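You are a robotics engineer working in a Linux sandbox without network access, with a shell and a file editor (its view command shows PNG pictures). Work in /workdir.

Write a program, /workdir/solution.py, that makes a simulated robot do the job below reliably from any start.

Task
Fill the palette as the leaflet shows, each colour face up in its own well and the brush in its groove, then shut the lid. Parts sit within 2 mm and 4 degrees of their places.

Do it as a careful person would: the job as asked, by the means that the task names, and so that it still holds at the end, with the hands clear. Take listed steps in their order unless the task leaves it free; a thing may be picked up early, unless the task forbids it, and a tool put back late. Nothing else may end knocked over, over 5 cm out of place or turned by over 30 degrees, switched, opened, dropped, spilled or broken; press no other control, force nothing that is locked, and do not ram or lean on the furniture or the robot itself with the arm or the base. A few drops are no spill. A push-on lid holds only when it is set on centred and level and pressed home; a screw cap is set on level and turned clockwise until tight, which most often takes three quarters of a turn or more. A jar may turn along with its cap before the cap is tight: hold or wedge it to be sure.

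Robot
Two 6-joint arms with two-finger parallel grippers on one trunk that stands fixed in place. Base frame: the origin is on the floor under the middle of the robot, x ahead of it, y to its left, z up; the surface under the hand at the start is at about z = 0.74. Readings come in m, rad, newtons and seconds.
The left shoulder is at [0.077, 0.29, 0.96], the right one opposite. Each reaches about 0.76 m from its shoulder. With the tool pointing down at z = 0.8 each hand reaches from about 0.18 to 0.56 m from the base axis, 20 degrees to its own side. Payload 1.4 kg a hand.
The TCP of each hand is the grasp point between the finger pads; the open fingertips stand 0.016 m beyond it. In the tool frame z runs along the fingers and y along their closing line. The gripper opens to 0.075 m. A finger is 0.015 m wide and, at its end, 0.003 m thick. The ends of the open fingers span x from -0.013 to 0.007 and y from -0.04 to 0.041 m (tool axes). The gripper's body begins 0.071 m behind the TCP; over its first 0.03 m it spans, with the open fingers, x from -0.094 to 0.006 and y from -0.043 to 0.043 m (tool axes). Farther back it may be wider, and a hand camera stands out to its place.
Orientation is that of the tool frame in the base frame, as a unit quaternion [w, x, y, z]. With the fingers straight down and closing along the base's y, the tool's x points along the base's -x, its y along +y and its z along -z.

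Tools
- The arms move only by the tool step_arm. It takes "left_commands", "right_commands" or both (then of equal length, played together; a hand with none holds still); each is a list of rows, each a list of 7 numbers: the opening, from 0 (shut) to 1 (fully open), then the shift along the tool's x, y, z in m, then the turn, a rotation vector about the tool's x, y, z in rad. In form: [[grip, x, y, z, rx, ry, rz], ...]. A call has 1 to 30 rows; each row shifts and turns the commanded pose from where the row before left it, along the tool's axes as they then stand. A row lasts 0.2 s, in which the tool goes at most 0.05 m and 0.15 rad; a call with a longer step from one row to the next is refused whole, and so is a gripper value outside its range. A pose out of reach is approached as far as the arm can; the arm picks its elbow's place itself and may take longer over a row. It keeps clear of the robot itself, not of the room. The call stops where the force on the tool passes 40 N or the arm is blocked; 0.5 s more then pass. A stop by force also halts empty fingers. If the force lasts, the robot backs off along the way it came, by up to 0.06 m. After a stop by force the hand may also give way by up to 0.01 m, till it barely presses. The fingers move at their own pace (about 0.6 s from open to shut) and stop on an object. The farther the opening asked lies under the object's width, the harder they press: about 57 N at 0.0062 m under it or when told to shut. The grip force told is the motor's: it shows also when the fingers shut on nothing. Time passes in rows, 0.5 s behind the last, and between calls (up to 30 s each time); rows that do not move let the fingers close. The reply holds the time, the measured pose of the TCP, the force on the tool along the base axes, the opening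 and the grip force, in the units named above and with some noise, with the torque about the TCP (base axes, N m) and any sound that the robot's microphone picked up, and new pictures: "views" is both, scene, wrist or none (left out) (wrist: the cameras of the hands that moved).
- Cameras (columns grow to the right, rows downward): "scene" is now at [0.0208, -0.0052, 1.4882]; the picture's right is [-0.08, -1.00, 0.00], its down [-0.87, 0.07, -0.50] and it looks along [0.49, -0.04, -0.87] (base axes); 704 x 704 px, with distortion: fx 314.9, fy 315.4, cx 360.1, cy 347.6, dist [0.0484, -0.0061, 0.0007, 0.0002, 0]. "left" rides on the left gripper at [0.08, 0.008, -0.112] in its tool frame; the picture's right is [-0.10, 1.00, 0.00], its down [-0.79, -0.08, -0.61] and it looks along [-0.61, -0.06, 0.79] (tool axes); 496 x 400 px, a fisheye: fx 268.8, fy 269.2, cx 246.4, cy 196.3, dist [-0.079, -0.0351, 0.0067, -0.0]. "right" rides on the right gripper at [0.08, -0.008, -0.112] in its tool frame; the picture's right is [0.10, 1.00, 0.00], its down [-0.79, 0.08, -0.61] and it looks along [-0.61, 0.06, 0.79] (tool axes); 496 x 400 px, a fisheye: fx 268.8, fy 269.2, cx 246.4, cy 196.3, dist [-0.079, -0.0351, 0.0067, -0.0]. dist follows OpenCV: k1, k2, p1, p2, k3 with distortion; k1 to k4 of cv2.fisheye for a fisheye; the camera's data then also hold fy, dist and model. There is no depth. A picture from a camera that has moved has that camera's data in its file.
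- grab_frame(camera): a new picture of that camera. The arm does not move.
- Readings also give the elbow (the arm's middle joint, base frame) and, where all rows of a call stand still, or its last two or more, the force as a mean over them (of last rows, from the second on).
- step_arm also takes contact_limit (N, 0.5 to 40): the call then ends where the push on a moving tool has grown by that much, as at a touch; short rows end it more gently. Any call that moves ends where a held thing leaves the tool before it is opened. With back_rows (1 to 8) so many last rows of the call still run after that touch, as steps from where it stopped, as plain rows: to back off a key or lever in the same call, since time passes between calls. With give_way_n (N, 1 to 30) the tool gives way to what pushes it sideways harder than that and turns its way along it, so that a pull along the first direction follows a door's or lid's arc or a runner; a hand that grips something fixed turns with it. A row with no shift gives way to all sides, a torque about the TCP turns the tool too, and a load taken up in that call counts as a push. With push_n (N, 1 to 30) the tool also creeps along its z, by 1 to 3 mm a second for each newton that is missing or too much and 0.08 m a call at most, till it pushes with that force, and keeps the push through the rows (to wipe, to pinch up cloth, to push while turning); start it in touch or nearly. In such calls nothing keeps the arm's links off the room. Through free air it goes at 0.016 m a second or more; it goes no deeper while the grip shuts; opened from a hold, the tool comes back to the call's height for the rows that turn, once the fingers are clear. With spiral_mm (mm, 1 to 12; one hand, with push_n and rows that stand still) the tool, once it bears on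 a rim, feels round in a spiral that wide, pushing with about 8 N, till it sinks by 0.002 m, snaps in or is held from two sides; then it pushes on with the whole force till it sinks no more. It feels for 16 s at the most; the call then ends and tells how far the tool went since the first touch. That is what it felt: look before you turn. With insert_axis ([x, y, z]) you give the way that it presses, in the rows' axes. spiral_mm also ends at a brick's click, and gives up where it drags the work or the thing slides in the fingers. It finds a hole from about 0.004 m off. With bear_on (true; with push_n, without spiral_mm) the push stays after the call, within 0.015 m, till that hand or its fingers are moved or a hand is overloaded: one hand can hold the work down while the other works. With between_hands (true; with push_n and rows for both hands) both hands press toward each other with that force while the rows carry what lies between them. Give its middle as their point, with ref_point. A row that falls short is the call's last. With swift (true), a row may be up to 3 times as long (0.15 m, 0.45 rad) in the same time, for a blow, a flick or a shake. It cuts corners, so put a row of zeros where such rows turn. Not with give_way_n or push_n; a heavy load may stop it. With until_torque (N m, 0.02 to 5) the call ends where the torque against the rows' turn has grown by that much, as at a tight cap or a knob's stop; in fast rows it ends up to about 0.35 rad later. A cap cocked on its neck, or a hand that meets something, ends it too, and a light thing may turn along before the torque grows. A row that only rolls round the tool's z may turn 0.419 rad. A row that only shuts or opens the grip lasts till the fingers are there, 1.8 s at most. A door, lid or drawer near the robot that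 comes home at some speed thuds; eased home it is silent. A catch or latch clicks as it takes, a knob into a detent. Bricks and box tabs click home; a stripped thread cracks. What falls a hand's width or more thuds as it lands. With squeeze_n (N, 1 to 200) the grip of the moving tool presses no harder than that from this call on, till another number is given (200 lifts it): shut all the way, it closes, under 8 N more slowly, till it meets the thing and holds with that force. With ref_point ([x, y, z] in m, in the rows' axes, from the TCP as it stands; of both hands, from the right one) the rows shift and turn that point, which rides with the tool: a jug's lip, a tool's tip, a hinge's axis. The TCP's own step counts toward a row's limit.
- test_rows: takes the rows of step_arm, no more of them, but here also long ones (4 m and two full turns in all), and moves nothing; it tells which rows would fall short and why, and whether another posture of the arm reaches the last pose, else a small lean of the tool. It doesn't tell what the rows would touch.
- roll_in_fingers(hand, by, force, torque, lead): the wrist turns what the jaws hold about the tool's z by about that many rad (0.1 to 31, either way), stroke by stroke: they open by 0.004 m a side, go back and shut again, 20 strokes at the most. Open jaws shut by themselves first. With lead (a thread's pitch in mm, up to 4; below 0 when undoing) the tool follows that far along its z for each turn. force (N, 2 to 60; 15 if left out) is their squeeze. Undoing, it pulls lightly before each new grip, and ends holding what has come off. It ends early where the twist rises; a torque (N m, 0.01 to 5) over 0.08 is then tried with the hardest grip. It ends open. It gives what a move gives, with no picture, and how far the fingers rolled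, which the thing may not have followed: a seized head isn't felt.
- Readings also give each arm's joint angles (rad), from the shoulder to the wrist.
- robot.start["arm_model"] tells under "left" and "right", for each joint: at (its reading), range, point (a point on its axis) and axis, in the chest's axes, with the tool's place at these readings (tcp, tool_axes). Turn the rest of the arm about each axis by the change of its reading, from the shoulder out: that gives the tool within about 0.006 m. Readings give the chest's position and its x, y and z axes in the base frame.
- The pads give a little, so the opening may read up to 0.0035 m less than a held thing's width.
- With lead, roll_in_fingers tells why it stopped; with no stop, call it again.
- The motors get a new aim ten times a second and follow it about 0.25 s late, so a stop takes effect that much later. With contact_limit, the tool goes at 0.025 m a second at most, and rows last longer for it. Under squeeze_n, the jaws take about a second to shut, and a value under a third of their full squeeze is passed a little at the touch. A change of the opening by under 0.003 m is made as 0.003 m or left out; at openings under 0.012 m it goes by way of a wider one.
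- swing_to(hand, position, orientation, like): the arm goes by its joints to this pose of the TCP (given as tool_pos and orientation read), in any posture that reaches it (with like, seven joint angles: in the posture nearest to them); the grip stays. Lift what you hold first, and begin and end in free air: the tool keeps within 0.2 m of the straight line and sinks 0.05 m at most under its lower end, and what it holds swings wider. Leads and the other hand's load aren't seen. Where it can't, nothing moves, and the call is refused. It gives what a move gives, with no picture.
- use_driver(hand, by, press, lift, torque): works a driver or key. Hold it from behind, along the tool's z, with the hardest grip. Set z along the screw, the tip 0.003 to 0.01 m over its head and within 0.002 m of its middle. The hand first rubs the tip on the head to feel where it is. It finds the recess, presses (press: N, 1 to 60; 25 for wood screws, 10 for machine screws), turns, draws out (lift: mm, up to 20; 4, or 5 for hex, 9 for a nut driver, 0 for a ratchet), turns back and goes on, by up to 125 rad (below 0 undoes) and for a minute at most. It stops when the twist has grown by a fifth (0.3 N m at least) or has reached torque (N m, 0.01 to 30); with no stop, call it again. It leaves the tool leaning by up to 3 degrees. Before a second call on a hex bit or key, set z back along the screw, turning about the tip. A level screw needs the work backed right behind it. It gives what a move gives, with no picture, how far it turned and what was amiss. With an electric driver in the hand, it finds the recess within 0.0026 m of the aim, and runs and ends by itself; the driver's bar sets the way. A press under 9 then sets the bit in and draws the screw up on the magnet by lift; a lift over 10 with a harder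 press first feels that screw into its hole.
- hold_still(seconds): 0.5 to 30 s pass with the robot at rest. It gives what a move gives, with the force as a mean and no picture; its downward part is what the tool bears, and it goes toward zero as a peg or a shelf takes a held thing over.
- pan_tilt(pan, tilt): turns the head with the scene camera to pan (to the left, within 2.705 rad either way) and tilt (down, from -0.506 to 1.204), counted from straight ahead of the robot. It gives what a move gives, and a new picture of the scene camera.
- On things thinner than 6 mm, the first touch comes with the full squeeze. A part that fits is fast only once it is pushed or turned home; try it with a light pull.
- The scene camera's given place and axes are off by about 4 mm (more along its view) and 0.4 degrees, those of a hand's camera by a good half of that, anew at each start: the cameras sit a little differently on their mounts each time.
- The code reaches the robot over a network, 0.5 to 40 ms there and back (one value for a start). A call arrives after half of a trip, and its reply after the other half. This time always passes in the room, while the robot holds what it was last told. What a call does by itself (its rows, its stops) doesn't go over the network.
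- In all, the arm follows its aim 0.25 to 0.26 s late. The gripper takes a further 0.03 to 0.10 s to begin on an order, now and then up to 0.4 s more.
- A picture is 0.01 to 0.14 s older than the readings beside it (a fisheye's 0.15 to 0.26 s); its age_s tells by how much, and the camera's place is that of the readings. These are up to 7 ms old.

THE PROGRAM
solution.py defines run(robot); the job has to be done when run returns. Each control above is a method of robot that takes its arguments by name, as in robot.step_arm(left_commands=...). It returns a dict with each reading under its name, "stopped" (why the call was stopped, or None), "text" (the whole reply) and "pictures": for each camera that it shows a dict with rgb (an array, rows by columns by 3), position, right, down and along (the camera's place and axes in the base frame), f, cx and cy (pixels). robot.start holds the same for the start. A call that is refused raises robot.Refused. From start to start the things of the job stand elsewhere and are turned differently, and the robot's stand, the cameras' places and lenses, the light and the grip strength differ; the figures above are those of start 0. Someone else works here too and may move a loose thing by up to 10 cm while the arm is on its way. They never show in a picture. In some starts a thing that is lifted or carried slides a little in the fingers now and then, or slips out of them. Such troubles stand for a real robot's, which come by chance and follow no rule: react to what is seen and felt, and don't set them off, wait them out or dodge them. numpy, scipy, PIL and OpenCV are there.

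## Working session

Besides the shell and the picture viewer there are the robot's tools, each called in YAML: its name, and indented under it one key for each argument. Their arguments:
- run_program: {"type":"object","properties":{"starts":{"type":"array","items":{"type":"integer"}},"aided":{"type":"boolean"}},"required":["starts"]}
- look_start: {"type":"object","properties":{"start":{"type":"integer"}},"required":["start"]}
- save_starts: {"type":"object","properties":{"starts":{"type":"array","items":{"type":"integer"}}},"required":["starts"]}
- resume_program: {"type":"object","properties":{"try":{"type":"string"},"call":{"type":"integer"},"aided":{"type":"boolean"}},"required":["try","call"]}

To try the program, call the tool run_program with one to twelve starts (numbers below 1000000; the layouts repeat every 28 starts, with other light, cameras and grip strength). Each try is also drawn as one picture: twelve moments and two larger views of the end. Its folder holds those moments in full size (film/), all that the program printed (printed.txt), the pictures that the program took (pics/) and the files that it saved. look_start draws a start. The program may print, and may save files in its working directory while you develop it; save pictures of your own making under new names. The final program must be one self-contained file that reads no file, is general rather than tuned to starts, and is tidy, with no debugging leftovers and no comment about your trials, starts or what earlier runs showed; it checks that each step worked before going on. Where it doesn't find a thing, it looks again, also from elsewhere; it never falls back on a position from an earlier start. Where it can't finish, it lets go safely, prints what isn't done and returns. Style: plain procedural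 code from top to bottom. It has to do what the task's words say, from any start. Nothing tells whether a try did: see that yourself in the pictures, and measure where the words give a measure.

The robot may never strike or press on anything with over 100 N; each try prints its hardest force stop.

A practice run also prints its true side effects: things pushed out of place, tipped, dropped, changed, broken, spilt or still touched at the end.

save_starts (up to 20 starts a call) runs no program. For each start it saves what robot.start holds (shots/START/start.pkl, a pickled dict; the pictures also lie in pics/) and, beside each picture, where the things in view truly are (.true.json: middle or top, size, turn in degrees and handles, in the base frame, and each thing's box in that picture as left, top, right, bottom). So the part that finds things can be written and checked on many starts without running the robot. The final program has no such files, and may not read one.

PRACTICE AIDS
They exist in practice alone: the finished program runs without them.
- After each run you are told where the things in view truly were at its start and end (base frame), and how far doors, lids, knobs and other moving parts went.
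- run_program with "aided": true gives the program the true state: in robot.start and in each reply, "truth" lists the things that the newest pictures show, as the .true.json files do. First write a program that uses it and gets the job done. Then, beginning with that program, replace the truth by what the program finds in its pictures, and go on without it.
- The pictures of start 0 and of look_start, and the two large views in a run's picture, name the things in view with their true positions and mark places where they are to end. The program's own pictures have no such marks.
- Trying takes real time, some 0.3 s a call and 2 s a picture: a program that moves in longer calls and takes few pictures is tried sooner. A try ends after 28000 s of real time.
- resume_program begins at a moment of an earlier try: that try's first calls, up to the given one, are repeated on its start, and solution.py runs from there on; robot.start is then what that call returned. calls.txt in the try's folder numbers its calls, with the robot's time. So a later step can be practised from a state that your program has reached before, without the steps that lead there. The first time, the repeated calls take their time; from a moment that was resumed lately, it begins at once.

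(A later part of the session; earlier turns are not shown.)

```bash
cd /workdir && cat src/f_job.py src/z_dev.py build.py
```

```text
# ---------------------------------------------------------------- taking and placing

def lowest_tip(hand, normal):
    """The point of the fingertips that lies farthest against normal."""
    tips = carry(hand.reading, box_points([0.0, TIP_FRONT], [-hand.opening / 2, hand.opening / 2], [TIP[2]]))
    return tips[np.argmin(tips @ normal)]


def lies_on_case(case, pose):
    return (abs(carry(inverse(case.pose), pose[:3, 3])[:2]) < CASE_HALF).all()


def pose_on_case(job, hand, part, seen):
    """The pose of a pan that lies on the case: on its face, tipped into a well or sunk in one."""
    case = hand.case.pose

    def at_height(height):
        return on_ray(hand.view, seen, carry(case, height * UP), case[:3, 2])

    sunk = inverse(case) @ at_height(part.shape.seated)
    in_a_well = min(np.linalg.norm(sunk[:2, 3] - other.well) for other in job.parts) < 0.002
    if tilt_of(sunk) < 0.08:
        return at_height(part.shape.seated if in_a_well else part.shape.height)
    low_edge = -(outline(part.shape, part.shape.half)[0] @ sunk[2, :3]).min()
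    return at_height(min(part.shape.seated + low_edge, part.shape.height))


def grasp_pose(hand, part, grasp, seen, on_case):
    """The tool's pose for taking the part, square to what it lies on."""
    normal = hand.case.pose[:3, 2] if on_case else seen[:3, 2] if tilt_of(seen) < 0.13 else UP
    if part.shape is BRUSH:
        normal = unit(UP - seen[:3, 0] * seen[2, 0])
    sideways = unit(np.cross(normal, seen[:3, 0]))
    position = seen[:3, 3]
    if on_case:
        height = carry(inverse(hand.case.pose), position)[2]
        position = position + normal * max(part.shape.bite + 0.0005 - height, 0)
    return frame(position, np.c_[np.cross(sideways, normal), sideways, normal]) @ grasp.tool


def take(job, hand, part, grasp):
    """Pick the part up; tells whether the hand now holds it."""
    shape = part.shape
    on_case = lies_on_case(job.case, part.pose)
    opening = grasp.width + (0.008 if on_case else 0.014)
    pose = best_lying(hand, job.case, shape, grasp, part.pose)[1]
    above = stand_off(hand, job.case, pose @ grasp.tool, opening, 0.045)
    if not travel(job, hand, job.case, above, grip=opening, look=True):
        return False
    if on_case and not see_case(job, hand, search=True):
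        return False
    if on_case and is_seated(hand, part):
        part.placed = True
        return False
    seen = see_part(job, hand, part, pose)
    if seen is None:
        return False
    say("skew", six(inverse(pose) @ seen), "aim", aim_of(hand, above).round(2))  #DEV
    case = hand.case if on_case else SimpleNamespace(
        pose=shifted(job.case.pose, seen[:3, 3] - pose[:3, 3]), lid=job.case.lid)
    if not np.isfinite(awkwardness(hand, case, grasp_pose(hand, part, grasp, seen, on_case)[None], opening)[0]):
        say("pick infeasible")  #DEV
        return False
    seen = come_round(job, hand, part, grasp, seen, on_case)
    if seen is not None:
        relax(job, hand)
        move(job, hand, grip=0, rest=7, squeeze_n=SQUEEZE, look=True)
        hand.held, hand.grasp = part, SimpleNamespace(**{**vars(grasp), "tool": inverse(seen) @ hand.reading})
        if abs(hand.opening - grasp.width) > 0.004 or not see_held(hand):
            say("BAD GRIP", hand.opening)  #DEV
            hand.held = None
            move(job, hand, grip=opening, rest=3)
        else:  #DEV
            say("shut", hand.opening, six(grasp.tool @ inverse(hand.grasp.tool)), "range %.1f" % hand.dev_range)  #DEV
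    back_off(job, hand, case)
    return still_held(hand)


def come_round(job, hand, part, grasp, seen, on_case):
    """Bring the open fingers round the part; gives its pose, or None if that fails."""
    def look_again(point=None, normal=None):
        move(job, hand, look=True)
        now = track_part(hand, part, seen)
        if now is None or part.shape is BRUSH:
            return now
        if on_case:
            return pose_on_case(job, hand, part, now) if see_case(job, hand) else None
        return now if point is None else on_ray(hand.view, now, point, normal)

    if settle(job, hand, shifted(grasp_pose(hand, part, grasp, seen, on_case), 0.011 * UP), (0.002, 0.002)):
        return None
    seen = look_again()
    if seen is not None and part.shape is not BRUSH and not on_case:
        # A light touch on the ground beside the pan tells its height better than the camera does.
        beside = grasp_pose(hand, part, grasp, seen, on_case)[:3, 3] - hand.reading[:3, 3]
        if not touch_down(job, hand, beside * [0.7, 0.7, 1] - 0.005 * UP, 0.02):
            say("NO TOUCH")  #DEV
            return None
        normal = seen[:3, 2] if tilt_of(seen) < 0.13 else UP
        dev_before = seen  #DEV
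        seen = look_again(lowest_tip(hand, normal) + normal * (part.shape.height + 0.0004), normal)
        say("touch", None if seen is None else six(inverse(dev_before) @ seen), "F", hand.force[2], "cmd", ((hand.command - hand.reading)[:3, 3] * 1000).round(1))  #DEV
        relax(job, hand, 1.0)
    for _ in range(3):
        if seen is None or settle(job, hand, grasp_pose(hand, part, grasp, seen, on_case), (0.0012, 0.0006)):
            return None
        seen = look_again(seen[:3, 3])
        if seen is not None:
            miss = carry(inverse(seen), carry(hand.reading, TIP) - carry(grasp_pose(hand, part, grasp, seen, on_case), TIP) + seen[:3, 3])
            say("round", (miss * 1000).round(1), SETTLE[-2:])  #DEV
            if np.hypot(*miss[:2]) < 0.002 and abs(miss[2]) < 0.001:
                return seen
    return None


def still_held(hand):
    if hand.held and hand.opening < hand.grasp.width - 0.004:
        say("SLIPPED OUT", hand.held.name, hand.reading[:3, 3].round(3))  #DEV
        hand.held = None
    return hand.held is not None


def let_go(job, hand, case):
    relax(job, hand)
    move(job, hand, grip=hand.grasp.width + 0.005, rest=3)
    hand.held = None
    back_off(job, hand, case, look=True)


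def set_down(job, hand):
    """Leave the held part on bare table, to be taken afresh."""
    part = hand.held
    spot = free_spot(job, part)
    turned = np.array([spot @ flat_frame(0, 0, 0, angle) for angle in ROUND.turns])
    poses = turned @ hand.grasp.tool
    costs = awkwardness(hand, job.case, poses, hand.grasp.width) + 0.5 * poses[:, 0, 0]
    pose = poses[costs.argmin()]
    say("set down at", spot[:2, 3].round(3), aim_of(hand, pose).round(2))  #DEV
    travel(job, hand, job.case, shifted(pose, CARRY_HEIGHT * UP))
    if still_held(hand):
        touch_down(job, hand, (0.012 - CARRY_HEIGHT) * UP, 0.06)
        part.pose = hand.reading @ inverse(hand.grasp.tool)
        let_go(job, hand, job.case)


def approach_well(job, hand):
    """Carry the part to a look at the case from near its well; gives the way in, or None."""
    part, entry = hand.held, None
    for _ in range(4):
        cost, best = best_entry(hand, part, hand.grasp, entry)
        if not np.isfinite(cost):
            say("entry infeasible")  #DEV
            return None
        if entry and abs(wrap(best[0] - entry[0])) < 0.2:
            return best
        entry = best
        pose = hand.case.pose @ dipped(part, hand.grasp, entry, part.shape.height * UP) @ hand.grasp.tool
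        above = stand_off(hand, hand.case, pose, hand.opening, CARRY_HEIGHT - 0.004)
        arrived = travel(job, hand, hand.case, above, look=True)
        if not still_held(hand):
            return None
        if not (arrived and see_held(hand) and see_case(job, hand, search=True)):
            entry = None
            if not survey(job):
                return None
        else:  #DEV
            say("case skew", six(inverse(job.case.pose) @ hand.case.pose), "%.2f" % hand.dev_share, "aim", aim_of(hand, above).round(2), "cost %.1f" % cost)  #DEV
    return None


def insert(job, hand):
    """Put the held part into its well.

    A pan comes down tilted and a little off centre, so that its low edge dips into the well.
    It is then drawn against the well's wall, which centres it, and lowered.
    """
    part, entry = hand.held, approach_well(job, hand)
    if entry is None:
        return
    shape = part.shape
    aside = np.zeros(2) if shape is BRUSH else 0.002 * np.sign(entry[1])

    def goal(offset, gap):
        return hand.case.pose @ dipped(part, hand.grasp, entry, (*offset, shape.height + gap)) @ hand.grasp.tool

    def look():
        move(job, hand, look=True)
        return see_held(hand) and see_case(job, hand)

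    def dev_off():  #DEV
        facing = hand.case.pose @ flat_frame(*part.well, shape.height, entry[0] + hand.grasp.turn)  #DEV
        o = inverse(facing) @ hand.reading @ inverse(hand.grasp.tool) @ flat_frame(0, 0, 0, hand.grasp.turn)  #DEV
        tip = carry(inverse(hand.case.pose), lowest_tip(hand, hand.case.pose[:3, 2]))[2]  #DEV
        return six(o) + " tip %.1f range %.1f share %.2f room %.0f F %.1f" % (tip * 1000, hand.dev_range, hand.dev_share, 1000 * lid_room(hand.case, hand.reading[None], hull_points(hand.opening))[0], hand.force[2])  #DEV

    for gap, slack in [(0.012, (0.002, 0.002))] + [(0.0055, (0.0007, 0.0012))] * 4:
        if settle(job, hand, goal(aside, gap), slack) or not look():
            back_off(job, hand, hand.case)
            return
        miss = carry(goal(aside, gap), TIP) - carry(hand.reading, TIP)
        if gap < 0.01 and np.hypot(*miss[:2]) < 0.0011:
            break
    say("hover", dev_off(), SETTLE[-3:])  #DEV
    settle(job, hand, goal(aside, 0.0008), (0.0009, 0.0007), tries=7)
    look(); say("dipped", dev_off(), SETTLE[-1])  #DEV
    if shape is not BRUSH:
        settle(job, hand, goal(-0.7 * aside, 0.0003), (0.0008, 0.001), tries=5)
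        look(); say("drawn", dev_off(), SETTLE[-1])  #DEV
    touch_down(job, hand, -0.003 * UP, 0.015)
    look(); say("down", dev_off())  #DEV
    let_go(job, hand, hand.case)
    part.pose = job.case.pose @ seat_of(part)
    part.placed = True
    part.placed = see_case(job, hand) and is_seated(hand, part)


def transfer(job, part):
    """One go at bringing the part into its well, or at least to a better place for that."""
    plan = plan_transfer(job, part) if survey(job, part) else None
    if plan is None:
        say("no plan")  #DEV
        return
    hand, grasp, stop_over = plan
    say("==", part.name, hand.name, "turn %.1f" % grasp.turn, "lean %.0f" % np.degrees(np.arccos(-grasp.tool[2, 2])), "stop" * int(stop_over), job.dev_costs)  #DEV
    if take(job, hand, part, grasp) and not stop_over:
        insert(job, hand)
    if still_held(hand):
        set_down(job, hand)


# ---------------------------------------------------------------- the lid

def shut_lid(job):
    """Lead the lid down from behind and press it till its catch clicks."""
    if not survey(job):
        return False
    case = job.case
    plans = [(*plan_lid_push(hand, case, along), hand, along) for hand in job.hands
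             for along in (-0.085, -0.045, 0, 0.045, 0.085)]
    _, aims, hand, along = min(plans, key=lambda plan: plan[0] + 10 * abs(plan[3]))
    behind = aims[0] + np.r_[0.025 * case.pose[:3, 1], 0, 0, 0]
    say("lid", hand.name, along, behind.round(2))  #DEV
    if not travel(job, hand, case, aim_poses(behind + [0, 0, 0.05, 0, 0, 0])[0], grip=0):
        return False
    move(job, hand, aim_poses([behind, *aims[:-2]]), pace=0.008)
    down = SimpleNamespace(pose=case.pose, lid=0.0)
    presses = np.array([[*carry(case.pose, [x, -0.042, 0.025]), aims[-1, 3], lean, 0]
                        for x in np.arange(-0.06, 0.061, 0.02) for lean in np.radians(np.arange(0, 41, 5))])
    costs = awkwardness(hand, down, aim_poses(presses), 0)
    costs += 20 * abs(carry(inverse(case.pose), presses[:, :3])[:, 0])
    move(job, hand, aim_poses(presses[costs.argmin()]), pace=0.01)
    hand.heard = ""
    for _ in range(30):
        if move(job, hand, [shifted(hand.command, -0.004 * UP)], rest=2) or "click" in hand.heard or hand.force[2] > 34:
            break
    say("pressed", hand.force, hand.heard)  #DEV
    move(job, hand, [shifted(hand.command, -0.003 * UP)], rest=2)
    job.case = down
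    back_off(job, hand, down)
    return "click" in hand.heard


# ---------------------------------------------------------------- the job

def run(robot):
    parts = [SimpleNamespace(name=name, step=step, shape=shape, well=well, colour=colour,
                             pose=None, placed=False, failed=[])
             for name, (step, shape, well, colour) in LEAFLET.items()]
    hands = [new_hand(robot.start, "left", 1), new_hand(robot.start, "right", -1)]
    job = SimpleNamespace(robot=robot, hands=hands, parts=parts, case=None, case_score=0, scene=None)
    if not survey(job):
        print("Nothing is done: the palette was not found.")
        return
    for hand in hands:
        calibrate(job, hand)
    for part in parts:
        for _ in range(6):
            if not part.placed:
                transfer(job, part)
                dev_save()  #DEV
    shut = all(part.placed for part in parts) and shut_lid(job)
    for hand in hands:
        park(job, hand)
    survey(job)  #DEV
    dev_save()  #DEV
    if not shut:
        print("Not done:", ", ".join([part.name for part in parts if not part.placed] + ["shutting the lid"]))
import pickle, time, os  #DEV
DEVLOG = []  #DEV
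def dev_call(hand, reply, options):  #DEV
    DEVLOG.append(dict(kind="call", hand=hand.name, t=reply["time_s"], cmd=hand.command, read=hand.reading, F=hand.force, op=hand.opening, stopped=reply["stopped"], options=options, text=reply["text"], truth=reply.get("truth")))  #DEV
    if reply["stopped"] or "heard" in reply["text"] or "sound" in reply["text"]: print("   !", reply["time_s"], hand.name, reply["stopped"], [l for l in reply["text"].split("\n") if "sound" in l or "heard" in l])  #DEV
DEVN = [0]  #DEV
def dev_view(hand):  #DEV
    DEVN[0] += 1  #DEV
    p = dict(hand.view.picture); p["rgb"] = cv2.imencode(".png", p["rgb"])[1]  #DEV
    DEVLOG.append(dict(kind="view", n=DEVN[0], hand=hand.name, picture=p, op=hand.opening, mount=hand.mount, given_mount=hand.given_mount, white=hand.white))  #DEV
def dev_note(kind, **k):  #DEV
    DEVLOG.append(dict(kind=kind, n=DEVN[0], **k))  #DEV
def dev_save():  #DEV
    pickle.dump(DEVLOG, open("log.pkl", "wb"))  #DEV
def six(pose):  #DEV
    return "[%.2f %.2f %.2f | %.1f %.1f %.1f]" % (*pose[:3, 3] * 1000, *np.degrees(Rotation.from_matrix(pose[:3, :3]).as_rotvec()))  #DEV
def say(*a):  #DEV
    print("#%d" % DEVN[0], *a)  #DEV
SETTLE = []  #DEV
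def dev_scene(view):  #DEV
    DEVN[0] += 1  #DEV
    p = dict(view.picture); p["rgb"] = cv2.imencode(".png", p["rgb"])[1]  #DEV
    DEVLOG.append(dict(kind="view", n=DEVN[0], hand="scene", picture=p))  #DEV
def dev_truth(part):  #DEV
    t = [e["truth"] for e in DEVLOG if e["kind"] == "call"][-1]  #DEV
    if not t: return ""  #DEV
    t = t["things"] if isinstance(t, dict) else t  #DEV
    c = [x for x in t if x["name"] == "palette case"]  #DEV
    if not c: return "?"  #DEV
    C = flat_frame(*c[0]["centre"][:2], 0.751, np.radians(c[0]["yaw"]))  #DEV
    o = [(carry(inverse(C @ flat_frame(*part.well, 0)), x["centre"]) * 1000, x.get("tilt")) for x in t if x["name"].endswith((" pan", "d brush"))]  #DEV
    d, tilt = min(o, key=lambda x: np.linalg.norm(x[0]))  #DEV
    return "TRUTH %s tilt %s" % (d.round(0), tilt)  #DEV
_run = run  #DEV
def run(robot):  #DEV
    try: _run(robot)  #DEV
    finally: dev_save()  #DEV
import glob,sys,re
extra=[a for a in sys.argv[1:] if a.endswith('.py')]
final='final' in sys.argv
s='\n\n'.join(open(f).read() for f in sorted(glob.glob('/workdir/src/*.py'))+extra)
if final:
    s='\n'.join(l for l in s.split('\n') if not l.rstrip().endswith('#DEV')).rstrip()+'\n'
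    s=re.sub(r'\n{4,}','\n\n\n',s)
open('/workdir/solution.py','w').write(s); compile(s,'solution.py','exec'); print(len(s.split('\n')),'lines')
```

```bash
cd /workdir && wc runs/015_start16/printed.txt && head -c 24000 runs/015_start16/printed.txt
```

```text
  530  5613 28668 runs/015_start16/printed.txt
#1 case at [0.425 0.058] 9.0
#2 mount left [-2.71 2.57 0.05 | -0.0 0.0 0.0] 0.70
#3 mount left [-2.66 3.39 -1.17 | -0.0 0.0 0.0] 0.94
#4 mount left [-2.68 3.43 -1.18 | -0.0 0.0 -0.0] 0.88
#5 mount right [3.61 -3.70 -1.57 | 0.0 0.0 -0.0] 0.91
#6 mount right [3.65 -3.65 -1.86 | 0.0 0.0 -0.0] 0.99
#7 mount right [3.63 -3.66 -1.88 | 0.0 0.0 -0.0] 0.99
#8 head purple 0.94 [0.428 0.25 ]
#8 == purple left turn 0.0 lean 5  [4.3 0.  3.4]
#9 spot purple 0.97
#9 skew [10.65 0.46 -1.39 | 0.6 -2.7 -0.0] aim [ 0.43  0.26  0.79  0.35 -0.09  0.  ]
#11 touch [-0.93 -0.41 -0.31 | 0.0 -0.4 0.0] F 2.2 cmd [-1.7 -0.3 -6.3]
#12 round [-1.1 -0.2 -0.5] [5, 5]
#13 shut 0.0307 [2.80 -0.29 0.59 | -0.1 -0.0 0.1] range -1.6
#13 NO ROUTE [ 0.435  0.263  0.781  0.348 -0.019  0.019] [0.446 0.079 0.786 0.157 0.102 0.002]
#14 NO ROUTE [ 0.29   0.42   0.781  0.5   -0.019  0.019] [0.446 0.079 0.786 0.157 0.102 0.002]
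#15 NO ROUTE [ 0.29   0.42   0.781  0.5   -0.019  0.019] [0.446 0.079 0.786 0.157 0.102 0.002]
#16 NO ROUTE [ 0.29   0.42   0.781  0.5   -0.019  0.019] [0.446 0.079 0.786 0.157 0.102 0.002]
#17 set down at [ 0.31 -0.12] [ 0.31 -0.12  0.74  0.35 -0.09  0.  ]
#17 NO ROUTE [ 0.29   0.42   0.781  0.5   -0.019  0.019] [ 0.307 -0.121  0.779  0.347 -0.088  0.002]
#19 head purple 1.00 [0.287 0.403]
#19 == purple left turn 0.0 lean 0  [4.5 0.  3.4]
#20 spot purple 0.97
#20 skew [9.37 18.33 0.79 | 3.8 -2.0 -0.0] aim [ 0.29  0.4   0.79 -0.   -0.    0.  ]
#22 touch [-0.15 -0.97 -1.88 | 0.1 -0.7 -0.0] F 4.1 cmd [-1.2  0.7 -6.1]
#23 round [-1.6  1.2 -0.6] [4, 4]
#24 round [-1.5  0.3 -0.5] [4, 1]
#25 shut 0.0307 [1.87 -0.35 0.08 | 0.6 0.3 0.1] range -2.4
#25 NO ROUTE [ 0.294  0.42   0.782 -0.003  0.039  0.072] [ 0.447  0.079  0.787  0.157  0.195 -0.01 ]
#26 NO ROUTE [0.29  0.42  0.782 0.5   0.039 0.072] [ 0.447  0.079  0.787  0.157  0.195 -0.01 ]
#27 NO ROUTE [0.29  0.42  0.782 0.5   0.039 0.072] [ 0.447  0.079  0.787  0.157  0.195 -0.01 ]
#28 NO ROUTE [0.29  0.42  0.782 0.5   0.039 0.072] [ 0.447  0.079  0.787  0.157  0.195 -0.01 ]
#29 set down at [ 0.306 -0.12 ] [ 0.3  -0.12  0.74  0.17  0.   -0.01]
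#29 NO ROUTE [0.29  0.42  0.782 0.5   0.039 0.072] [ 0.304 -0.12   0.78   0.173  0.005 -0.01 ]
#31 head purple 1.00 [0.285 0.402]
#31 == purple left turn 0.0 lean 5  [4.9 0.  3.4]
#32 spot purple 0.98
#32 skew [10.24 18.60 1.51 | 3.9 -2.0 0.0] aim [ 0.29  0.4   0.79 -0.    0.09  0.  ]
#34 touch [-0.12 -1.23 -2.15 | 0.4 0.1 -0.0] F 7.0 cmd [-1.4  1.  -5.5]
#35 round [ 0.   1.1 -0.3] [4, 5]
#36 shut 0.0305 [0.82 -0.33 0.11 | 0.9 -0.3 0.3] range -1.3
#36 NO ROUTE [ 0.294  0.421  0.783 -0.013  0.119  0.08 ] [ 0.448  0.079  0.787  0.155  0.272 -0.016]
#37 NO ROUTE [0.29  0.42  0.783 0.5   0.119 0.08 ] [ 0.448  0.079  0.787  0.155  0.272 -0.016]
#38 NO ROUTE [0.29  0.42  0.783 0.5   0.119 0.08 ] [ 0.448  0.079  0.787  0.155  0.272 -0.016]
#39 NO ROUTE [0.29  0.42  0.783 0.5   0.119 0.08 ] [ 0.448  0.079  0.787  0.155  0.272 -0.016]
#40 set down at [ 0.306 -0.12 ] [ 0.31 -0.12  0.74 -0.    0.08 -0.02]
#40 NO ROUTE [0.29  0.42  0.783 0.5   0.119 0.08 ] [ 0.305 -0.12   0.78  -0.003  0.082 -0.016]
#42 head purple 1.00 [0.284 0.4  ]
#42 == purple left turn 0.0 lean 5  [5.  0.2 3.4]
#43 spot purple 0.97
#43 skew [9.00 18.72 -0.45 | 2.4 -1.8 0.0] aim [ 0.28  0.4   0.79 -0.   -0.09  0.  ]
#45 touch [0.37 -0.91 -1.84 | -0.1 0.0 0.0] F 5.4 cmd [-0.1  1.4 -7.7]
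#46 round [-0.4  1.8 -0.5] [5, 7]
#47 shut 0.0307 [0.72 -0.34 0.26 | 0.4 0.1 0.2] range -2.0
#47 NO ROUTE [ 0.291  0.419  0.781  0.001 -0.052  0.076] [ 0.448  0.079  0.787  0.155  0.104 -0.006]
#48 NO ROUTE [ 0.29   0.42   0.781  0.5   -0.052  0.076] [ 0.448  0.079  0.787  0.155  0.104 -0.006]
#49 NO ROUTE [ 0.29   0.42   0.781  0.5   -0.052  0.076] [ 0.448  0.079  0.787  0.155  0.104 -0.006]
#50 NO ROUTE [ 0.29   0.42   0.781  0.5   -0.052  0.076] [ 0.448  0.079  0.787  0.155  0.104 -0.006]
#51 set down at [ 0.302 -0.12 ] [ 0.3  -0.12  0.74  0.34 -0.09 -0.01]
#51 NO ROUTE [ 0.29   0.42   0.781  0.5   -0.052  0.076] [ 0.301 -0.12   0.78   0.345 -0.086 -0.007]
#53 head purple 1.00 [0.286 0.403]
#53 == purple left turn 0.0 lean 10  [5.1 0.2 3.4]
#54 spot purple 0.98
#54 skew [9.71 19.58 3.00 | 3.9 -2.0 -0.0] aim [0.29 0.4  0.79 0.   0.17 0.  ]
#56 touch [0.07 -1.66 -2.09 | 0.0 0.1 0.0] F 7.3 cmd [-1.4  0.5 -6.5]
#57 round [-1.   0.7 -1.4] [5, 4]
#58 round [-0.3 -0.8 -0.5] [4, 2]
#59 shut 0.0307 [1.62 -0.27 0.05 | 0.3 -0.8 0.1] range -1.0
#59 NO ROUTE [ 0.293  0.42   0.784 -0.016  0.209  0.088] [ 0.447  0.079  0.787  0.333  0.351 -0.005]
#60 NO ROUTE [0.29  0.42  0.784 0.5   0.208 0.088] [ 0.447  0.079  0.787  0.333  0.351 -0.005]
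#61 NO ROUTE [0.29  0.42  0.784 0.5   0.208 0.088] [ 0.447  0.079  0.787  0.333  0.351 -0.005]
#62 NO ROUTE [0.29  0.42  0.784 0.5   0.208 0.088] [ 0.447  0.079  0.787  0.333  0.351 -0.005]
#63 set down at [ 0.306 -0.12 ] [ 0.3  -0.12  0.74 -0.    0.16 -0.  ]
#63 NO ROUTE [0.29  0.42  0.784 0.5   0.208 0.088] [ 0.304 -0.12   0.78  -0.     0.161 -0.005]
#65 head purple 1.00 [0.284 0.4  ]
#65 == purple left turn 0.0 lean 0  [5.2 0.3 3.4]
#66 spot purple 0.98
#66 skew [8.37 18.88 0.75 | 3.8 -1.6 -0.0] aim [ 0.28  0.4   0.79  0.   -0.    0.  ]
#68 touch [-0.46 -0.67 -1.59 | 0.3 0.5 0.0] F 6.1 cmd [-1.9  1.2 -6.3]
#69 round [ 0.3  1.7 -0.8] [4, 3]
#70 shut 0.0305 [1.05 -0.34 1.09 | 0.1 -1.0 -0.2] range -1.1
#70 NO ROUTE [0.292 0.419 0.781 0.001 0.031 0.081] [ 0.448  0.079  0.786  0.163  0.173 -0.002]
#71 NO ROUTE [0.29  0.42  0.781 0.5   0.031 0.081] [ 0.448  0.079  0.786  0.163  0.173 -0.002]
#72 NO ROUTE [0.29  0.42  0.781 0.5   0.031 0.081] [ 0.448  0.079  0.786  0.163  0.173 -0.002]
#73 NO ROUTE [0.29  0.42  0.781 0.5   0.031 0.081] [ 0.448  0.079  0.786  0.163  0.173 -0.002]
#74 set down at [ 0.306 -0.12 ] [ 0.3  -0.12  0.74  0.18 -0.02 -0.  ]
#74 NO ROUTE [0.29  0.42  0.781 0.5   0.031 0.081] [ 0.305 -0.12   0.779  0.178 -0.017 -0.002]
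#76 head red 0.89 [0.492 0.32 ]
#76 == red left turn 0.0 lean 5  [4.3 0.  3.4]
#77 spot red 0.98
#77 skew [14.77 5.28 -0.21 | 2.8 -2.1 0.0] aim [ 0.49  0.32  0.79  0.   -0.09  0.  ]
#79 touch [-1.12 -0.27 -0.19 | 0.1 -0.2 -0.0] F 1.6 cmd [-0.6  1.3 -6.6]
#80 round [-0.9  0.9 -0.2] [6, 4]
#81 shut 0.0305 [0.57 -0.28 -1.95 | -0.6 -0.8 0.1] range -0.1
#81 NO ROUTE [ 0.504  0.326  0.785 -0.001 -0.043  0.054] [0.409 0.073 0.789 0.158 0.089 0.011]
#82 NO ROUTE [ 0.29   0.42   0.785  0.5   -0.043  0.054] [0.409 0.073 0.789 0.158 0.089 0.011]
#83 NO ROUTE [ 0.29   0.42   0.785  0.5   -0.043  0.054] [0.409 0.073 0.789 0.158 0.089 0.011]
#84 NO ROUTE [ 0.29   0.42   0.785  0.5   -0.043  0.054] [0.409 0.073 0.789 0.158 0.089 0.011]
#85 set down at [ 0.306 -0.12 ] [ 0.31 -0.12  0.75  0.52 -0.1   0.01]
#85 NO ROUTE [ 0.29   0.42   0.785  0.5   -0.043  0.054] [ 0.305 -0.12   0.782  0.522 -0.101  0.01 ]
#87 head red 1.03 [0.287 0.407]
#87 == red left turn 0.0 lean 0  [4.5 0.  3.4]
#88 spot red 0.98
#88 skew [7.02 14.62 6.73 | 3.2 -1.0 -0.0] aim [ 0.29  0.41  0.79 -0.   -0.    0.  ]
#90 touch [4.04 -2.19 -8.74 | -0.0 -0.5 -0.0] F 3.9 cmd [-0.6  1.4 -5.6]
#91 round [-0.2  1.3 -1. ] [4, 4]
#92 shut 0.0307 [0.32 -0.75 0.14 | 0.2 0.7 -0.2] range -10.5
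#92 NO ROUTE [ 0.298  0.421  0.782 -0.002  0.043  0.072] [ 0.409  0.073  0.787  0.162  0.202 -0.004]
#93 NO ROUTE [0.29  0.42  0.782 0.5   0.043 0.072] [ 0.409  0.073  0.787  0.162  0.202 -0.004]
#94 NO ROUTE [0.29  0.42  0.782 0.5   0.043 0.072] [ 0.409  0.073  0.787  0.162  0.202 -0.004]
#95 NO ROUTE [0.29  0.42  0.782 0.5   0.043 0.072] [ 0.409  0.073  0.787  0.162  0.202 -0.004]
#96 set down at [ 0.306 -0.12 ] [ 0.31 -0.12  0.74  0.18  0.01 -0.  ]
#96 NO ROUTE [0.29  0.42  0.782 0.5   0.043 0.072] [ 0.306 -0.119  0.78   0.177  0.012 -0.004]
#98 head red 1.03 [0.284 0.403]
#98 == red left turn 0.0 lean 5  [4.9 0.  3.4]
#99 spot red 0.98
#99 skew [6.53 15.05 7.62 | 4.1 -2.0 -0.0] aim [0.28 0.4  0.79 0.   0.09 0.  ]
#101 touch [4.94 -1.90 -9.03 | 0.3 -0.5 -0.0] F 8.6 cmd [-1.6  0.1 -7.7]
#102 round [-0.4  1.6 -1.2] [4, 3]
#103 round [-0.1  0.3 -0.4] [3, 3]
#104 shut 0.03 [0.53 -0.69 -0.31 | -0.3 0.7 0.1] range -11.9
#104 NO ROUTE [ 0.295  0.415  0.783 -0.017  0.132  0.084] [0.409 0.073 0.787 0.156 0.289 0.005]
#105 NO ROUTE [0.29  0.42  0.783 0.5   0.132 0.084] [0.409 0.073 0.787 0.156 0.289 0.005]
#106 NO ROUTE [0.29  0.42  0.783 0.5   0.132 0.084] [0.409 0.073 0.787 0.156 0.289 0.005]
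#107 NO ROUTE [0.29  0.42  0.783 0.5   0.132 0.084] [0.409 0.073 0.787 0.156 0.289 0.005]
#108 set down at [ 0.306 -0.12 ] [ 0.31 -0.12  0.74 -0.    0.1   0.  ]
#108 NO ROUTE [0.29  0.42  0.783 0.5   0.132 0.084] [ 0.306 -0.119  0.78  -0.003  0.099  0.005]
#110 head red 1.04 [0.282 0.403]
#110 == red left turn 0.0 lean 5  [5.  0.2 3.4]
#111 spot red 0.98
#111 skew [4.97 13.55 4.77 | 3.4 -1.2 -0.0] aim [ 0.28  0.4   0.79 -0.   -0.09  0.  ]
#113 touch [3.50 -2.24 -8.52 | -0.0 -0.3 -0.0] F 3.8 cmd [-1.1  1.4 -5.6]
#114 round [-0.8  0.4 -0.4] [4, 5]
#115 shut 0.0307 [0.86 -0.45 0.31 | -0.4 0.1 -0.2] range -9.7
#115 NO ROUTE [ 0.29   0.414  0.781  0.005 -0.047  0.072] [0.409 0.073 0.787 0.163 0.105 0.006]
#116 NO ROUTE [ 0.29   0.42   0.781  0.5   -0.047  0.072] [0.409 0.073 0.787 0.163 0.105 0.006]
#117 NO ROUTE [ 0.29   0.42   0.781  0.5   -0.047  0.072] [0.409 0.073 0.787 0.163 0.105 0.006]
#118 NO ROUTE [ 0.29   0.42   0.781  0.5   -0.047  0.072] [0.409 0.073 0.787 0.163 0.105 0.006]
#119 set down at [ 0.306 -0.12 ] [ 0.31 -0.12  0.74  0.35 -0.09  0.01]
#119 NO ROUTE [ 0.29   0.42   0.781  0.5   -0.047  0.072] [ 0.305 -0.12   0.78   0.353 -0.085  0.007]
#121 head red 1.02 [0.286 0.406]
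#121 == red left turn 0.0 lean 10  [5.1 0.2 3.4]
#122 spot red 0.98
#122 skew [6.91 15.78 9.08 | 4.2 -2.1 0.0] aim [0.29 0.41 0.79 0.   0.17 0.  ]
#124 touch [5.94 -2.32 -8.69 | -0.2 -0.1 -0.0] F 5.1 cmd [-1.7  0.2 -5.3]
#125 round [-0.3  0.6 -1.3] [4, 3]
#126 round [-0.2  0.7 -0.4] [3, 1]
#127 shut 0.0302 [0.46 -0.85 0.41 | -0.5 0.3 0.0] range -11.8
#127 NO ROUTE [ 0.298  0.421  0.784 -0.02   0.213  0.085] [0.409 0.073 0.787 0.331 0.37  0.009]
#128 NO ROUTE [0.29  0.42  0.784 0.5   0.213 0.085] [0.409 0.073 0.787 0.331 0.37  0.009]
#129 NO ROUTE [0.29  0.42  0.784 0.5   0.213 0.085] [0.409 0.073 0.787 0.331 0.37  0.009]
#130 NO ROUTE [0.29  0.42  0.784 0.5   0.213 0.085] [0.409 0.073 0.787 0.331 0.37  0.009]
#131 set down at [ 0.31 -0.12] [ 0.31 -0.12  0.74 -0.    0.18  0.01]
#131 NO ROUTE [0.29  0.42  0.784 0.5   0.213 0.085] [ 0.31  -0.119  0.78  -0.002  0.18   0.008]
#133 head red 1.03 [0.28  0.403]
#133 == red left turn 0.0 lean 0  [5.2 0.3 3.4]
#134 spot red 0.98
#134 skew [7.86 16.01 6.54 | 4.1 -2.3 -0.0] aim [ 0.28  0.4   0.79  0.   -0.    0.  ]
#136 touch [4.01 -2.65 -8.78 | -0.0 0.0 0.0] F 6.4 cmd [-1.8  0.5 -7.7]
#137 round [-1.8 -0.1 -1.1] [4, 4]
#138 round [0.1 0.3 0.6] [4, 2]
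#139 shut 0.0305 [-0.39 -0.65 -0.72 | -0.4 0.9 -0.1] range -11.9
#139 NO ROUTE [0.292 0.418 0.782 0.    0.048 0.08 ] [0.41  0.073 0.788 0.161 0.206 0.007]
#140 NO ROUTE [0.29  0.42  0.782 0.5   0.048 0.08 ] [0.41  0.073 0.788 0.161 0.206 0.007]
#141 NO ROUTE [0.29  0.42  0.782 0.5   0.048 0.08 ] [0.41  0.073 0.788 0.161 0.206 0.007]
#142 NO ROUTE [0.29  0.42  0.782 0.5   0.048 0.08 ] [0.41  0.073 0.788 0.161 0.206 0.007]
#143 set down at [ 0.306 -0.12 ] [ 0.31 -0.12  0.74  0.18  0.02  0.01]
#143 NO ROUTE [0.29  0.42  0.782 0.5   0.048 0.08 ] [ 0.306 -0.119  0.781  0.177  0.016  0.008]
#145 head orange 0.90 [ 0.48  -0.178]
#145 == orange right turn 0.0 lean 20  [4.  0.  3.4]
#146 spot orange 0.98
#146 skew [12.99 4.17 0.05 | 0.6 -2.1 0.0] aim [ 0.48 -0.18  0.79  0.    0.35  0.  ]
#148 touch [-3.70 -1.09 2.36 | 0.1 -0.1 0.0] F 3.4 cmd [-1.  -0.9 -8.1]
#149 round [-0.2  0.6 -0.9] [4, 4]
#150 shut 0.0305 [2.56 0.06 2.16 | 0.3 0.5 -0.1] range 3.8
#151 case skew [3.67 12.08 5.17 | 2.5 -1.6 1.6] 0.87 aim [ 0.37  0.08  0.78  1.73  0.55 -0.01] cost 3.4
#156 hover [1.85 0.53 4.24 | 0.1 -11.3 -0.0] tip 4.5 range 1.3 share 0.86 room 23 F 0.2 [1, 2, 2]
#157 dipped [1.26 -0.00 1.18 | 0.3 -9.9 -0.0] tip 1.5 range -0.7 share 0.86 room 22 F -0.2 4
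#158 drawn [1.71 -0.61 1.30 | -0.2 -12.5 0.6] tip 1.4 range -0.2 share 0.87 room 22 F 1.4 5
#159 down [1.46 -0.97 0.98 | -0.0 -12.8 0.6] tip 1.0 range 0.1 share 0.86 room 22 F 2.1
#160 seated? orange 1.00 [-0.10 -0.81 1.16 | -0.4 -0.3 -0.0] pinned [-0.17  0.9 ] TRUTH [ 1. -2. -1.] tilt 0
#161 head pink 0.91 [0.424 0.384]
#161 == pink left turn 0.0 lean 5  [3.4 0.  3.4]
#162 spot pink 0.98
#162 skew [9.99 11.28 3.10 | 3.1 -1.2 -0.0] aim [ 0.42  0.38  0.79 -0.   -0.09  0.  ]
#164 touch [-0.39 -0.38 -1.62 | 0.1 -0.9 -0.0] F 2.0 cmd [-1.4  2.1 -8.1]
#165 round [-0.5  0.8 -0.3] [5, 5]
#166 shut 0.0307 [1.35 -0.35 0.29 | -0.9 0.6 0.1] range -2.3
#166 NO ROUTE [ 0.432  0.396  0.784  0.    -0.038  0.071] [ 0.33   0.06   0.787 -0.54   0.113  0.016]
#167 NO ROUTE [ 0.29   0.42   0.784  0.5   -0.038  0.071] [ 0.33   0.06   0.787 -0.54   0.113  0.016]
#168 NO ROUTE [ 0.29   0.42   0.784  0.5   -0.038  0.071] [ 0.33   0.06   0.787 -0.54   0.113  0.016]
#169 NO ROUTE [ 0.29   0.42   0.784  0.5   -0.038  0.071] [ 0.33   0.06   0.787 -0.54   0.113  0.016]
#170 set down at [ 0.306 -0.12 ] [ 0.3  -0.12  0.74  0.35 -0.08  0.02]
#170 NO ROUTE [ 0.29   0.42   0.784  0.5   -0.038  0.071] [ 0.305 -0.12   0.78   0.348 -0.077  0.016]
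#172 head pink 1.04 [0.291 0.411]
#172 == pink left turn 0.0 lean 5  [4.1 0.  3.4]
#173 spot pink 0.93
#173 skew [2.80 9.59 14.61 | 0.8 1.5 0.0] aim [ 0.29  0.41  0.79  0.   -0.09  0.  ]
#175 touch [5.03 -2.61 -14.54 | 0.8 -2.2 0.0] F 3.8 cmd [-1.4  1.4 -5.7]
#176 round [-2.8  0.  -0.6] [3, 9]
#177 round [ 0.4 -0.2  0.1] [9, 5]
#178 shut 0.0295 [1.76 -0.94 0.68 | 0.3 0.8 -0.0] range -15.5
#178 NO ROUTE [ 0.299  0.418  0.783  0.001 -0.066  0.027] [ 0.32   0.061  0.786 -0.539  0.116 -0.005]
#179 NO ROUTE [ 0.29   0.42   0.783  0.5   -0.066  0.027] [ 0.32   0.061  0.786 -0.539  0.116 -0.005]
#180 NO ROUTE [ 0.29   0.42   0.783  0.5   -0.066  0.027] [ 0.32   0.061  0.786 -0.539  0.116 -0.005]
#181 NO ROUTE [ 0.29   0.42   0.783  0.5   -0.066  0.027] [ 0.32   0.061  0.786 -0.539  0.116 -0.005]
#182 set down at [ 0.306 -0.12 ] [ 0.3  -0.12  0.74  0.35 -0.07 -0.01]
#182 NO ROUTE [ 0.29   0.42   0.783  0.5   -0.066  0.027] [ 0.304 -0.12   0.779  0.349 -0.074 -0.005]
#184 head pink 1.03 [0.287 0.409]
#184 == pink left turn 0.0 lean 0  [4.2 0.  3.4]
#185 spot pink 0.88
#185 skew [2.94 10.21 15.43 | 1.9 -1.0 -0.0] aim [ 0.29  0.41  0.79  0.   -0.    0.  ]
#186 NO TOUCH
#187 head pink 1.03 [0.287 0.409]
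#187 == pink left turn 0.0 lean 5  [4.8 0.  3.4]
#188 spot pink 0.93
#188 skew [2.57 10.00 13.43 | 1.3 -0.1 -0.0] aim [ 0.29  0.41  0.79  0.   -0.09  0.  ]
#189 NO TOUCH
#190 head pink 1.02 [0.287 0.409]
#190 == pink left turn 0.0 lean 0  [4.9 0.  3.4]
#191 spot pink 0.89
#191 skew [2.84 10.34 15.65 | 2.1 -1.1 -0.0] aim [ 0.29  0.41  0.79  0.   -0.    0.  ]
#192 NO TOUCH
#193 head pink 1.02 [0.287 0.409]
#193 == pink left turn 0.0 lean 5  [4.9 0.  3.4]
#194 spot pink 0.89
#194 skew [3.13 10.91 16.70 | 3.5 -1.8 -0.0] aim [ 0.29  0.41  0.79 -0.    0.09  0.  ]
#195 NO TOUCH
#196 head brown 0.88 [0.494 0.252]
#196 == brown left turn 0.0 lean 5  [0.5 0.4 0.1]
#197 spot brown 0.96
#197 skew [13.45 -1.83 -2.30 | 1.4 -2.5 0.0] aim [ 0.48  0.26  0.79  0.35 -0.09  0.  ]
#199 touch [-0.69 -0.15 0.37 | -0.5 -0.9 -0.0] F 2.2 cmd [-1.9 -0.9 -7.6]
#200 round [ 0.4 -0.9 -0.1] [5, 7]
#201 shut 0.0302 [-2.09 -0.29 -1.72 | -0.4 0.4 -0.0] range -1.0
#201 NO ROUTE [ 0.498  0.264  0.784  0.347 -0.01   0.024] [0.457 0.06  0.789 0.16  0.109 0.006]
#202 NO ROUTE [ 0.29   0.42   0.784  0.5   -0.01   0.024] [0.457 0.06  0.789 0.16  0.109 0.006]
#203 NO ROUTE [ 0.29   0.42   0.784  0.5   -0.01   0.024] [0.457 0.06  0.789 0.16  0.109 0.006]
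#204 NO ROUTE [ 0.29   0.42   0.784  0.5   -0.01   0.024] [0.457 0.06  0.789 0.16  0.109 0.006]
#205 set down at [ 0.31 -0.12] [ 0.31 -0.12  0.75  0.52 -0.08  0.01]
#205 NO ROUTE [ 0.29   0.42   0.784  0.5   -0.01   0.024] [ 0.312 -0.119  0.782  0.524 -0.081  0.007]
#207 head brown 1.03 [0.291 0.414]
#207 == brown left turn 0.0 lean 0  [0.2 0.  0.1]
#208 spot brown 0.95
#208 skew [-0.39 5.10 20.45 | 3.0 -1.3 -0.0] aim [ 0.29  0.41  0.79  0.   -0.    0.  ]
#209 NO TOUCH
#210 head brown 1.02 [0.291 0.414]
#210 == brown left turn 0.0 lean 5  [0.4 0.  0.1]
#211 spot brown 0.94
#211 skew [0.62 5.35 21.33 | 3.0 -1.7 -0.0] aim [0.29 0.41 0.79 0.   0.09 0.  ]
#212 NO TOUCH
#213 head brown 1.02 [0.291 0.414]
#213 == brown left turn 0.0 lean 5  [0.8 0.2 0.1]
#214 spot brown 0.96
#214 skew [-0.55 4.87 18.74 | 2.8 -0.9 -0.0] aim [ 0.29  0.41  0.79  0.   -0.09  0.  ]
#215 NO TOUCH
#216 head brown 1.02 [0.291 0.414]
#216 == brown left turn 0.0 lean 10  [0.8 0.2 0.1]
#217 spot brown 0.91
#217 skew [0.87 5.71 22.35 | 3.3 -1.8 -0.0] aim [ 0.29  0.41  0.79 -0.    0.17  0.  ]
#218 NO TOUCH
#219 head brown 1.02 [0.291 0.414]
#219 == brown left turn 0.0 lean 0  [0.9 0.3 0.1]
#220 spot brown 0.95
#220 skew [0.35 5.51 20.51 | 2.8 -1.4 -0.0] aim [ 0.29  0.41  0.79  0.   -0.    0.  ]
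#221 NO TOUCH
#222 head blue 0.93 [ 0.472 -0.112]
#222 == blue right turn 0.0 lean 0  [0.2 0.  0.1]
#223 spot blue 0.98
#223 skew [8.26 5.22 0.94 | 1.1 -0.7 0.0] aim [ 0.47 -0.11  0.79 -0.   -0.    0.  ]
#225 touch [-1.04 -0.78 1.55 | 0.1 0.3 0.0] F 1.5 cmd [-0.7  1.6 -7. ]
#226 round [-1.1  1.1 -0.7] [4, 5]
#227 shut 0.0305 [1.88 0.24 -1.09 | 0.2 0.1 0.0] range 0.0
#228 case skew [2.68 10.35 2.97 | 2.0 -0.8 1.3] 0.79 aim [ 0.42  0.06  0.79 -0.18  0.21  0.05] cost 0.2
#232 hover [2.63 -0.05 6.39 | -0.7 -10.5 0.1] tip 10.2 range 2.4 share 0.77 room 36 F -0.1 [10, 2, 4]
#233 dipped [2.92 0.21 1.30 | -0.4 -11.1 -0.1] tip 5.3 range 1.5 share 0.75 room 35 F -0.1 7
#234 drawn [0.93 -1.40 -0.12 | -0.3 -10.6 -0.3] tip 4.0 range 0.6 share 0.79 room 36 F -1.2 5
#235 down [0.14 0.19 -1.96 | -0.3 -10.0 -0.3] tip 2.2 range 0.4 share 0.75 room 34 F 1.9
#236 seated? blue 1.00 [0.32 -0.01 0.45 | -0.2 -0.3 -0.0] pinned [ 0.61 -0.11] TRUTH [ 1. -1. -1.] tilt 0
#237 head teal 0.92 [0.49  0.386]
#237 == teal left turn 0.0 lean 5  [0.1 0.  0.1]
#238 spot teal 0.98
#238 skew [16.86 0.21 0.19 | 0.5 -3.1 0.0] aim [ 0.49  0.39  0.79  0.7  -0.09 -0.  ]
#240 touch [-1.10 -0.13 -0.39 | -0.4 -0.3 -0.0] F 3.2 cmd [-0.4  1.6 -9.6]
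#241 round [ 0.8  1.1 -0.1] [6, 5]
#242 shut 0.0305 [-1.99 -0.18 -0.83 | 0.3 -0.8 -0.2] range -1.4
#242 NO ROUTE [ 0.502  0.4    0.783  0.699 -0.013  0.016] [ 0.378  0.047  0.788  0.162  0.09  -0.006]
#243 NO ROUTE [ 0.29   0.42   0.783  0.5   -0.013  0.016] [ 0.378  0.047  0.788  0.162  0.09  -0.006]
#244 NO ROUTE [ 0.29   0.42   0.783  0.5   -0.013  0.016] [ 0.378  0.047  0.788  0.162  0.09  -0.006]
#245 NO ROUTE [ 0.29   0.42   0.783  0.5   -0.013  0.016] [ 0.378  0.047  0.788  0.162  0.09  -0.006]
#246 set down at [ 0.306 -0.12 ] [ 0.31 -0.12  0.74  0.35 -0.1  -0.01]
#246 NO ROUTE [ 0.29   0.42   0.783  0.5   -0.013  0.016] [ 0.308 -0.119  0.781  0.352 -0.1   -0.006]
#248 head teal 0.75 [0.293 0.417]
#248 == teal left turn 0.0 lean 0  [0.2 0.  0.1]
#249 spot teal 0.71
#249 skew [-1.34 0.36 24.80 | 2.7 -2.4 -0.0] aim [ 0.29  0.42  0.79  0.   -0.    0.  ]
#250 NO TOUCH
#251 head teal 0.76 [0.293 0.417]
#251 == teal left turn 0.0 lean 5  [0.4 0.  0.1]
#252 spot teal 0.66
#252 skew [-1.02 0.57 27.13 | 4.1 -2.4 -0.0] aim [0.29 0.42 0.79 0.   0.09 0.  ]
#253 NO TOUCH
#254 head teal 0.75 [0.293 0.417]
#254 == teal left turn 0.0 lean 5  [0.8 0.2 0.1]
#255 spot teal 0.73
#255 skew [-2.53 -0.25 23.76 | 1.9 -2.4 -0.0] aim [ 0.29  0.42  0.79  0.   -0.09  0.  ]
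#256 NO TOUCH
#257 head teal 0.76 [0.293 0.417]
#257 == teal left turn 0.0 lean 10  [0.8 0.2 0.1]
#258 spot teal 0.60
#258 skew [-1.13 1.58 28.32 | 4.3 -1.7 -0.0] aim [ 0.29  0.42  0.79 -0.    0.17  0.  ]
#259 NO TOUCH
#260 head teal 0.75 [0.293 0.417]
#260 == teal left turn 0.0 lean 0  [0.9 0.3 0.1]
#261 spot teal 0.68
#261 skew [-1.43 -0.04 25.08 | 4.4 -2.1 0.0] aim [ 0.29  0.42  0.79 -0.   -0.    0.  ]
#262 NO TOUCH
#263 head green 0.93 [0.426 0.318]
#263 == green left turn 0.0 lean 5  [0.1 0.  0. ]
#264 spot green 0.98
#264 skew [11.61 6.45 -1.06 | 2.7 -1.9 0.0] aim [ 0.43  0.32  0.79  0.   -0.09  0.  ]
#266 touch [-0.31 -0.69 -0.10 | -0.1 -1.4 0.0] F 3.1 cmd [-2.   0.9 -8.3]
#267 round [-0.   0.9 -0.5] [5, 6]
#268 shut 0.0307 [2.23 -0.33 0.03 | -0.3 0.3 0.1] range -0.5
#268 NO ROUTE [ 0.435  0.326  0.783 -0.002 -0.024  0.057] [0.335 0.04  0.787 0.158 0.109 0.006]
#269 NO ROUTE [ 0.29   0.42   0.783  0.5   -0.024  0.057] [0.335 0.04  0.787 0.158 0.109 0.006]
#270 NO ROUTE [ 0.29   0.42   0.783  0.5   -0.024  0.057] [0.335 0.04  0.787 0.158 0.109 0.006]
#271 NO ROUTE [ 0.29   0.42   0.783  0.5   -0.024  0.057] [0.335 0.04  0.787 0.158 0.109 0.006]
#272 set down at [ 0.31 -0.12] [ 0.31 -0.12  0.74  0.35 -0.08  0.01]
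#272 NO ROUTE [ 0.29   0.42   0.783  0.5   -0.024  0.057] [ 0.308 -0.12   0.78   0.348 -0.081  0.006]
#274 head green 1.01 [0.296 0.424]
#274 == green left turn 0.0 lean 0  [0.2 0.  0. ]
#275 spot green 0.76
#275 skew [-5.57 -3.25 32.84 | 3.6 -1.5 0.0] aim [ 0.3   0.42  0.79 -0.   -0.    0.  ]
#276 NO TOUCH
#277 head green 1.01 [0.296 0.424]
#277 == green left turn 0.0 lean 5  [0.4 0.  0. ]
#278 spot green 0.70
#278 skew [-4.85 -3.97 34.62 | 4.0 -2.1 0.0] aim [ 0.3   0.42  0.79 -0.    0.09  0.  ]
#279 NO TOUCH
#280 head green 1.01 [0.296 0.424]
#280 == green left turn 0.0 lean 5  [0.8 0.2 0. ]
#281 spot green 0.79
#281 skew [-6.39 -4.60 32.17 | 3.0 -1.3 -0.0] aim [ 0.3   0.42  0.79 -0.   -0.09  0.  ]
#282 NO TOUCH
#283 head green 1.01 [0.296 0.424]
#283 == green left turn 0.0 lean 10  [0.8 0.2 0. ]
#284 spot green 0.63
#284 skew [-5.19 -3.75 35.94 | 4.1 -1.9 0.0] aim [0.3  0.42 0.79 0.   0.17 0.  ]
#285 NO TOUCH
#286 head green 1.01 [0.296 0.424]
#286 == green left turn 0.0 lean 0  [0.9 0.3 0. ]
#287 spot green 0.75
#287 skew [-5.80 -3.17 33.04 | 3.2 -1.6 0.0] aim [ 0.3   0.42  0.79  0.   -0.    0.  ]
#288 NO TOUCH
#289 head yellow 0.83 [ 0.492 -0.266]
#289 == yellow right turn 0.0 lean 20  [2.2 0.  0.2]
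#290 spot yellow 0.98
#290 skew [0.83 -12.89 0.01 | -1.5 -1.0 1.2] aim [ 0.49 -0.27  0.79  1.7   0.35  0.  ]
#292 touch [-3.45 0.30 1.41 | 0.1 0.1 0.2] F 3.1 cmd [-1.1  0.4 -8.4]
#293 round [-1.1  0.3 -0.2] [5, 8]
#294 shut 0.0288 [1.71 -0.08 1.42 | -0.3 0.8 -0.6] range 3.1
#295 case skew [4.27 6.69 2.66 | 1.3 -1.3 1.4] 0.73 aim [0.51 0.08 0.79 0.13 0.48 0.14] cost 1.4
#298 hover [2.65 1.39 5.29 | 4.4 -6.2 -0.1] tip 5.6 range 5.3 share 0.71 room 50 F -0.1 [3, 10, 2]
#299 dipped [3.45 1.75 2.36 | 5.3 -4.5 0.2] tip 2.4 range 6.6 share 0.71 room 49 F 3.7 7
#300 drawn [2.97 1.28 3.05 | 7.9 -7.0 0.5] tip 2.6 range 5.3 share 0.71 room 49 F 2.6 5
#301 down [2.97 1.03 2.40 | 7.9 -5.1 0.4] tip 1.8 range 4.8 share 0.70 room 50 F 4.5
#302 seated? yellow 0.71 [-2.41 0.05 1.34 | 1.3 -4.6 1.6] pinned [-0.78  0.22] TRUTH [ 7. -1.  2.] tilt 7
#303 head yellow 1.03 [0.508 0.068]
#303 == yellow left turn 0.0 lean 10  [0.7 0.3 0.2]
#304 seated? yellow 0.76 [-2.45 -0.06 4.25 | 3.9 -10.1 2.1] pinned [-0.18 -0.43] TRUTH [ 7. -1.  2.] tilt 7
#304 spot yellow 0.90
#304 skew [11.14 -9.08 8.16 | 0.2 -8.8 0.8] aim [0.51 0.07 0.79 0.13 0.17 0.  ]
#306 round [-0.3  0.1 -1.9] [5, 9]
#307 round [-1.3  0.2 -1.7] [9, 10]
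#308 round [ 0.2 -0.6  0.7] [10, 2]
#309 BAD GRIP 0.0
#310 head yellow 1.03 [0.508 0.07 ]
#310 == yellow left turn 0.0 lean 15  [1.4 0.3 0.2]
#311 seated? yellow 0.75 [-1.96 0.60 2.79 | 1.5 -9.6 0.4] pinned [-0.2   0.33] TRUTH [5. 0. 2.] tilt 7
#311 spot yellow 0.83
#311 skew [12.42 -9.49 10.17 | 0.1 -2.7 -1.1] aim [0.51 0.07 0.79 0.13 0.26 0.  ]
#313 round [0.2 1.4 1.5] [3, 3]
#314 round [-0.7  0.8  0.3] [3, 2]
#315 shut 0.0288 [-1.85 -0.43 -0.92 | -1.0 -7.4 -0.4] range 1.4
#316 case skew [5.71 -6.52 -1.12 | 0.2 -4.2 -1.5] 0.72 aim [ 0.51  0.06  0.79  0.14  0.31 -0.05] cost 0.5
#318 hover [2.38 -2.16 6.77 | -4.3 -6.1 0.6] tip 10.2 range 0.8 share 0.74 room 44 F -0.6 [2, 4, 2]
#319 dipped [3.68 -2.15 -0.01 | -5.0 -3.5 0.5] tip 3.3 range 1.7 share 0.72 room 42 F 0.7 7
#320 drawn [1.41 0.78 -1.19 | -5.9 -7.6 0.1] tip 1.8 range 0.7 share 0.69 room 37 F 0.7 5
#321 down [0.83 0.49 -1
```

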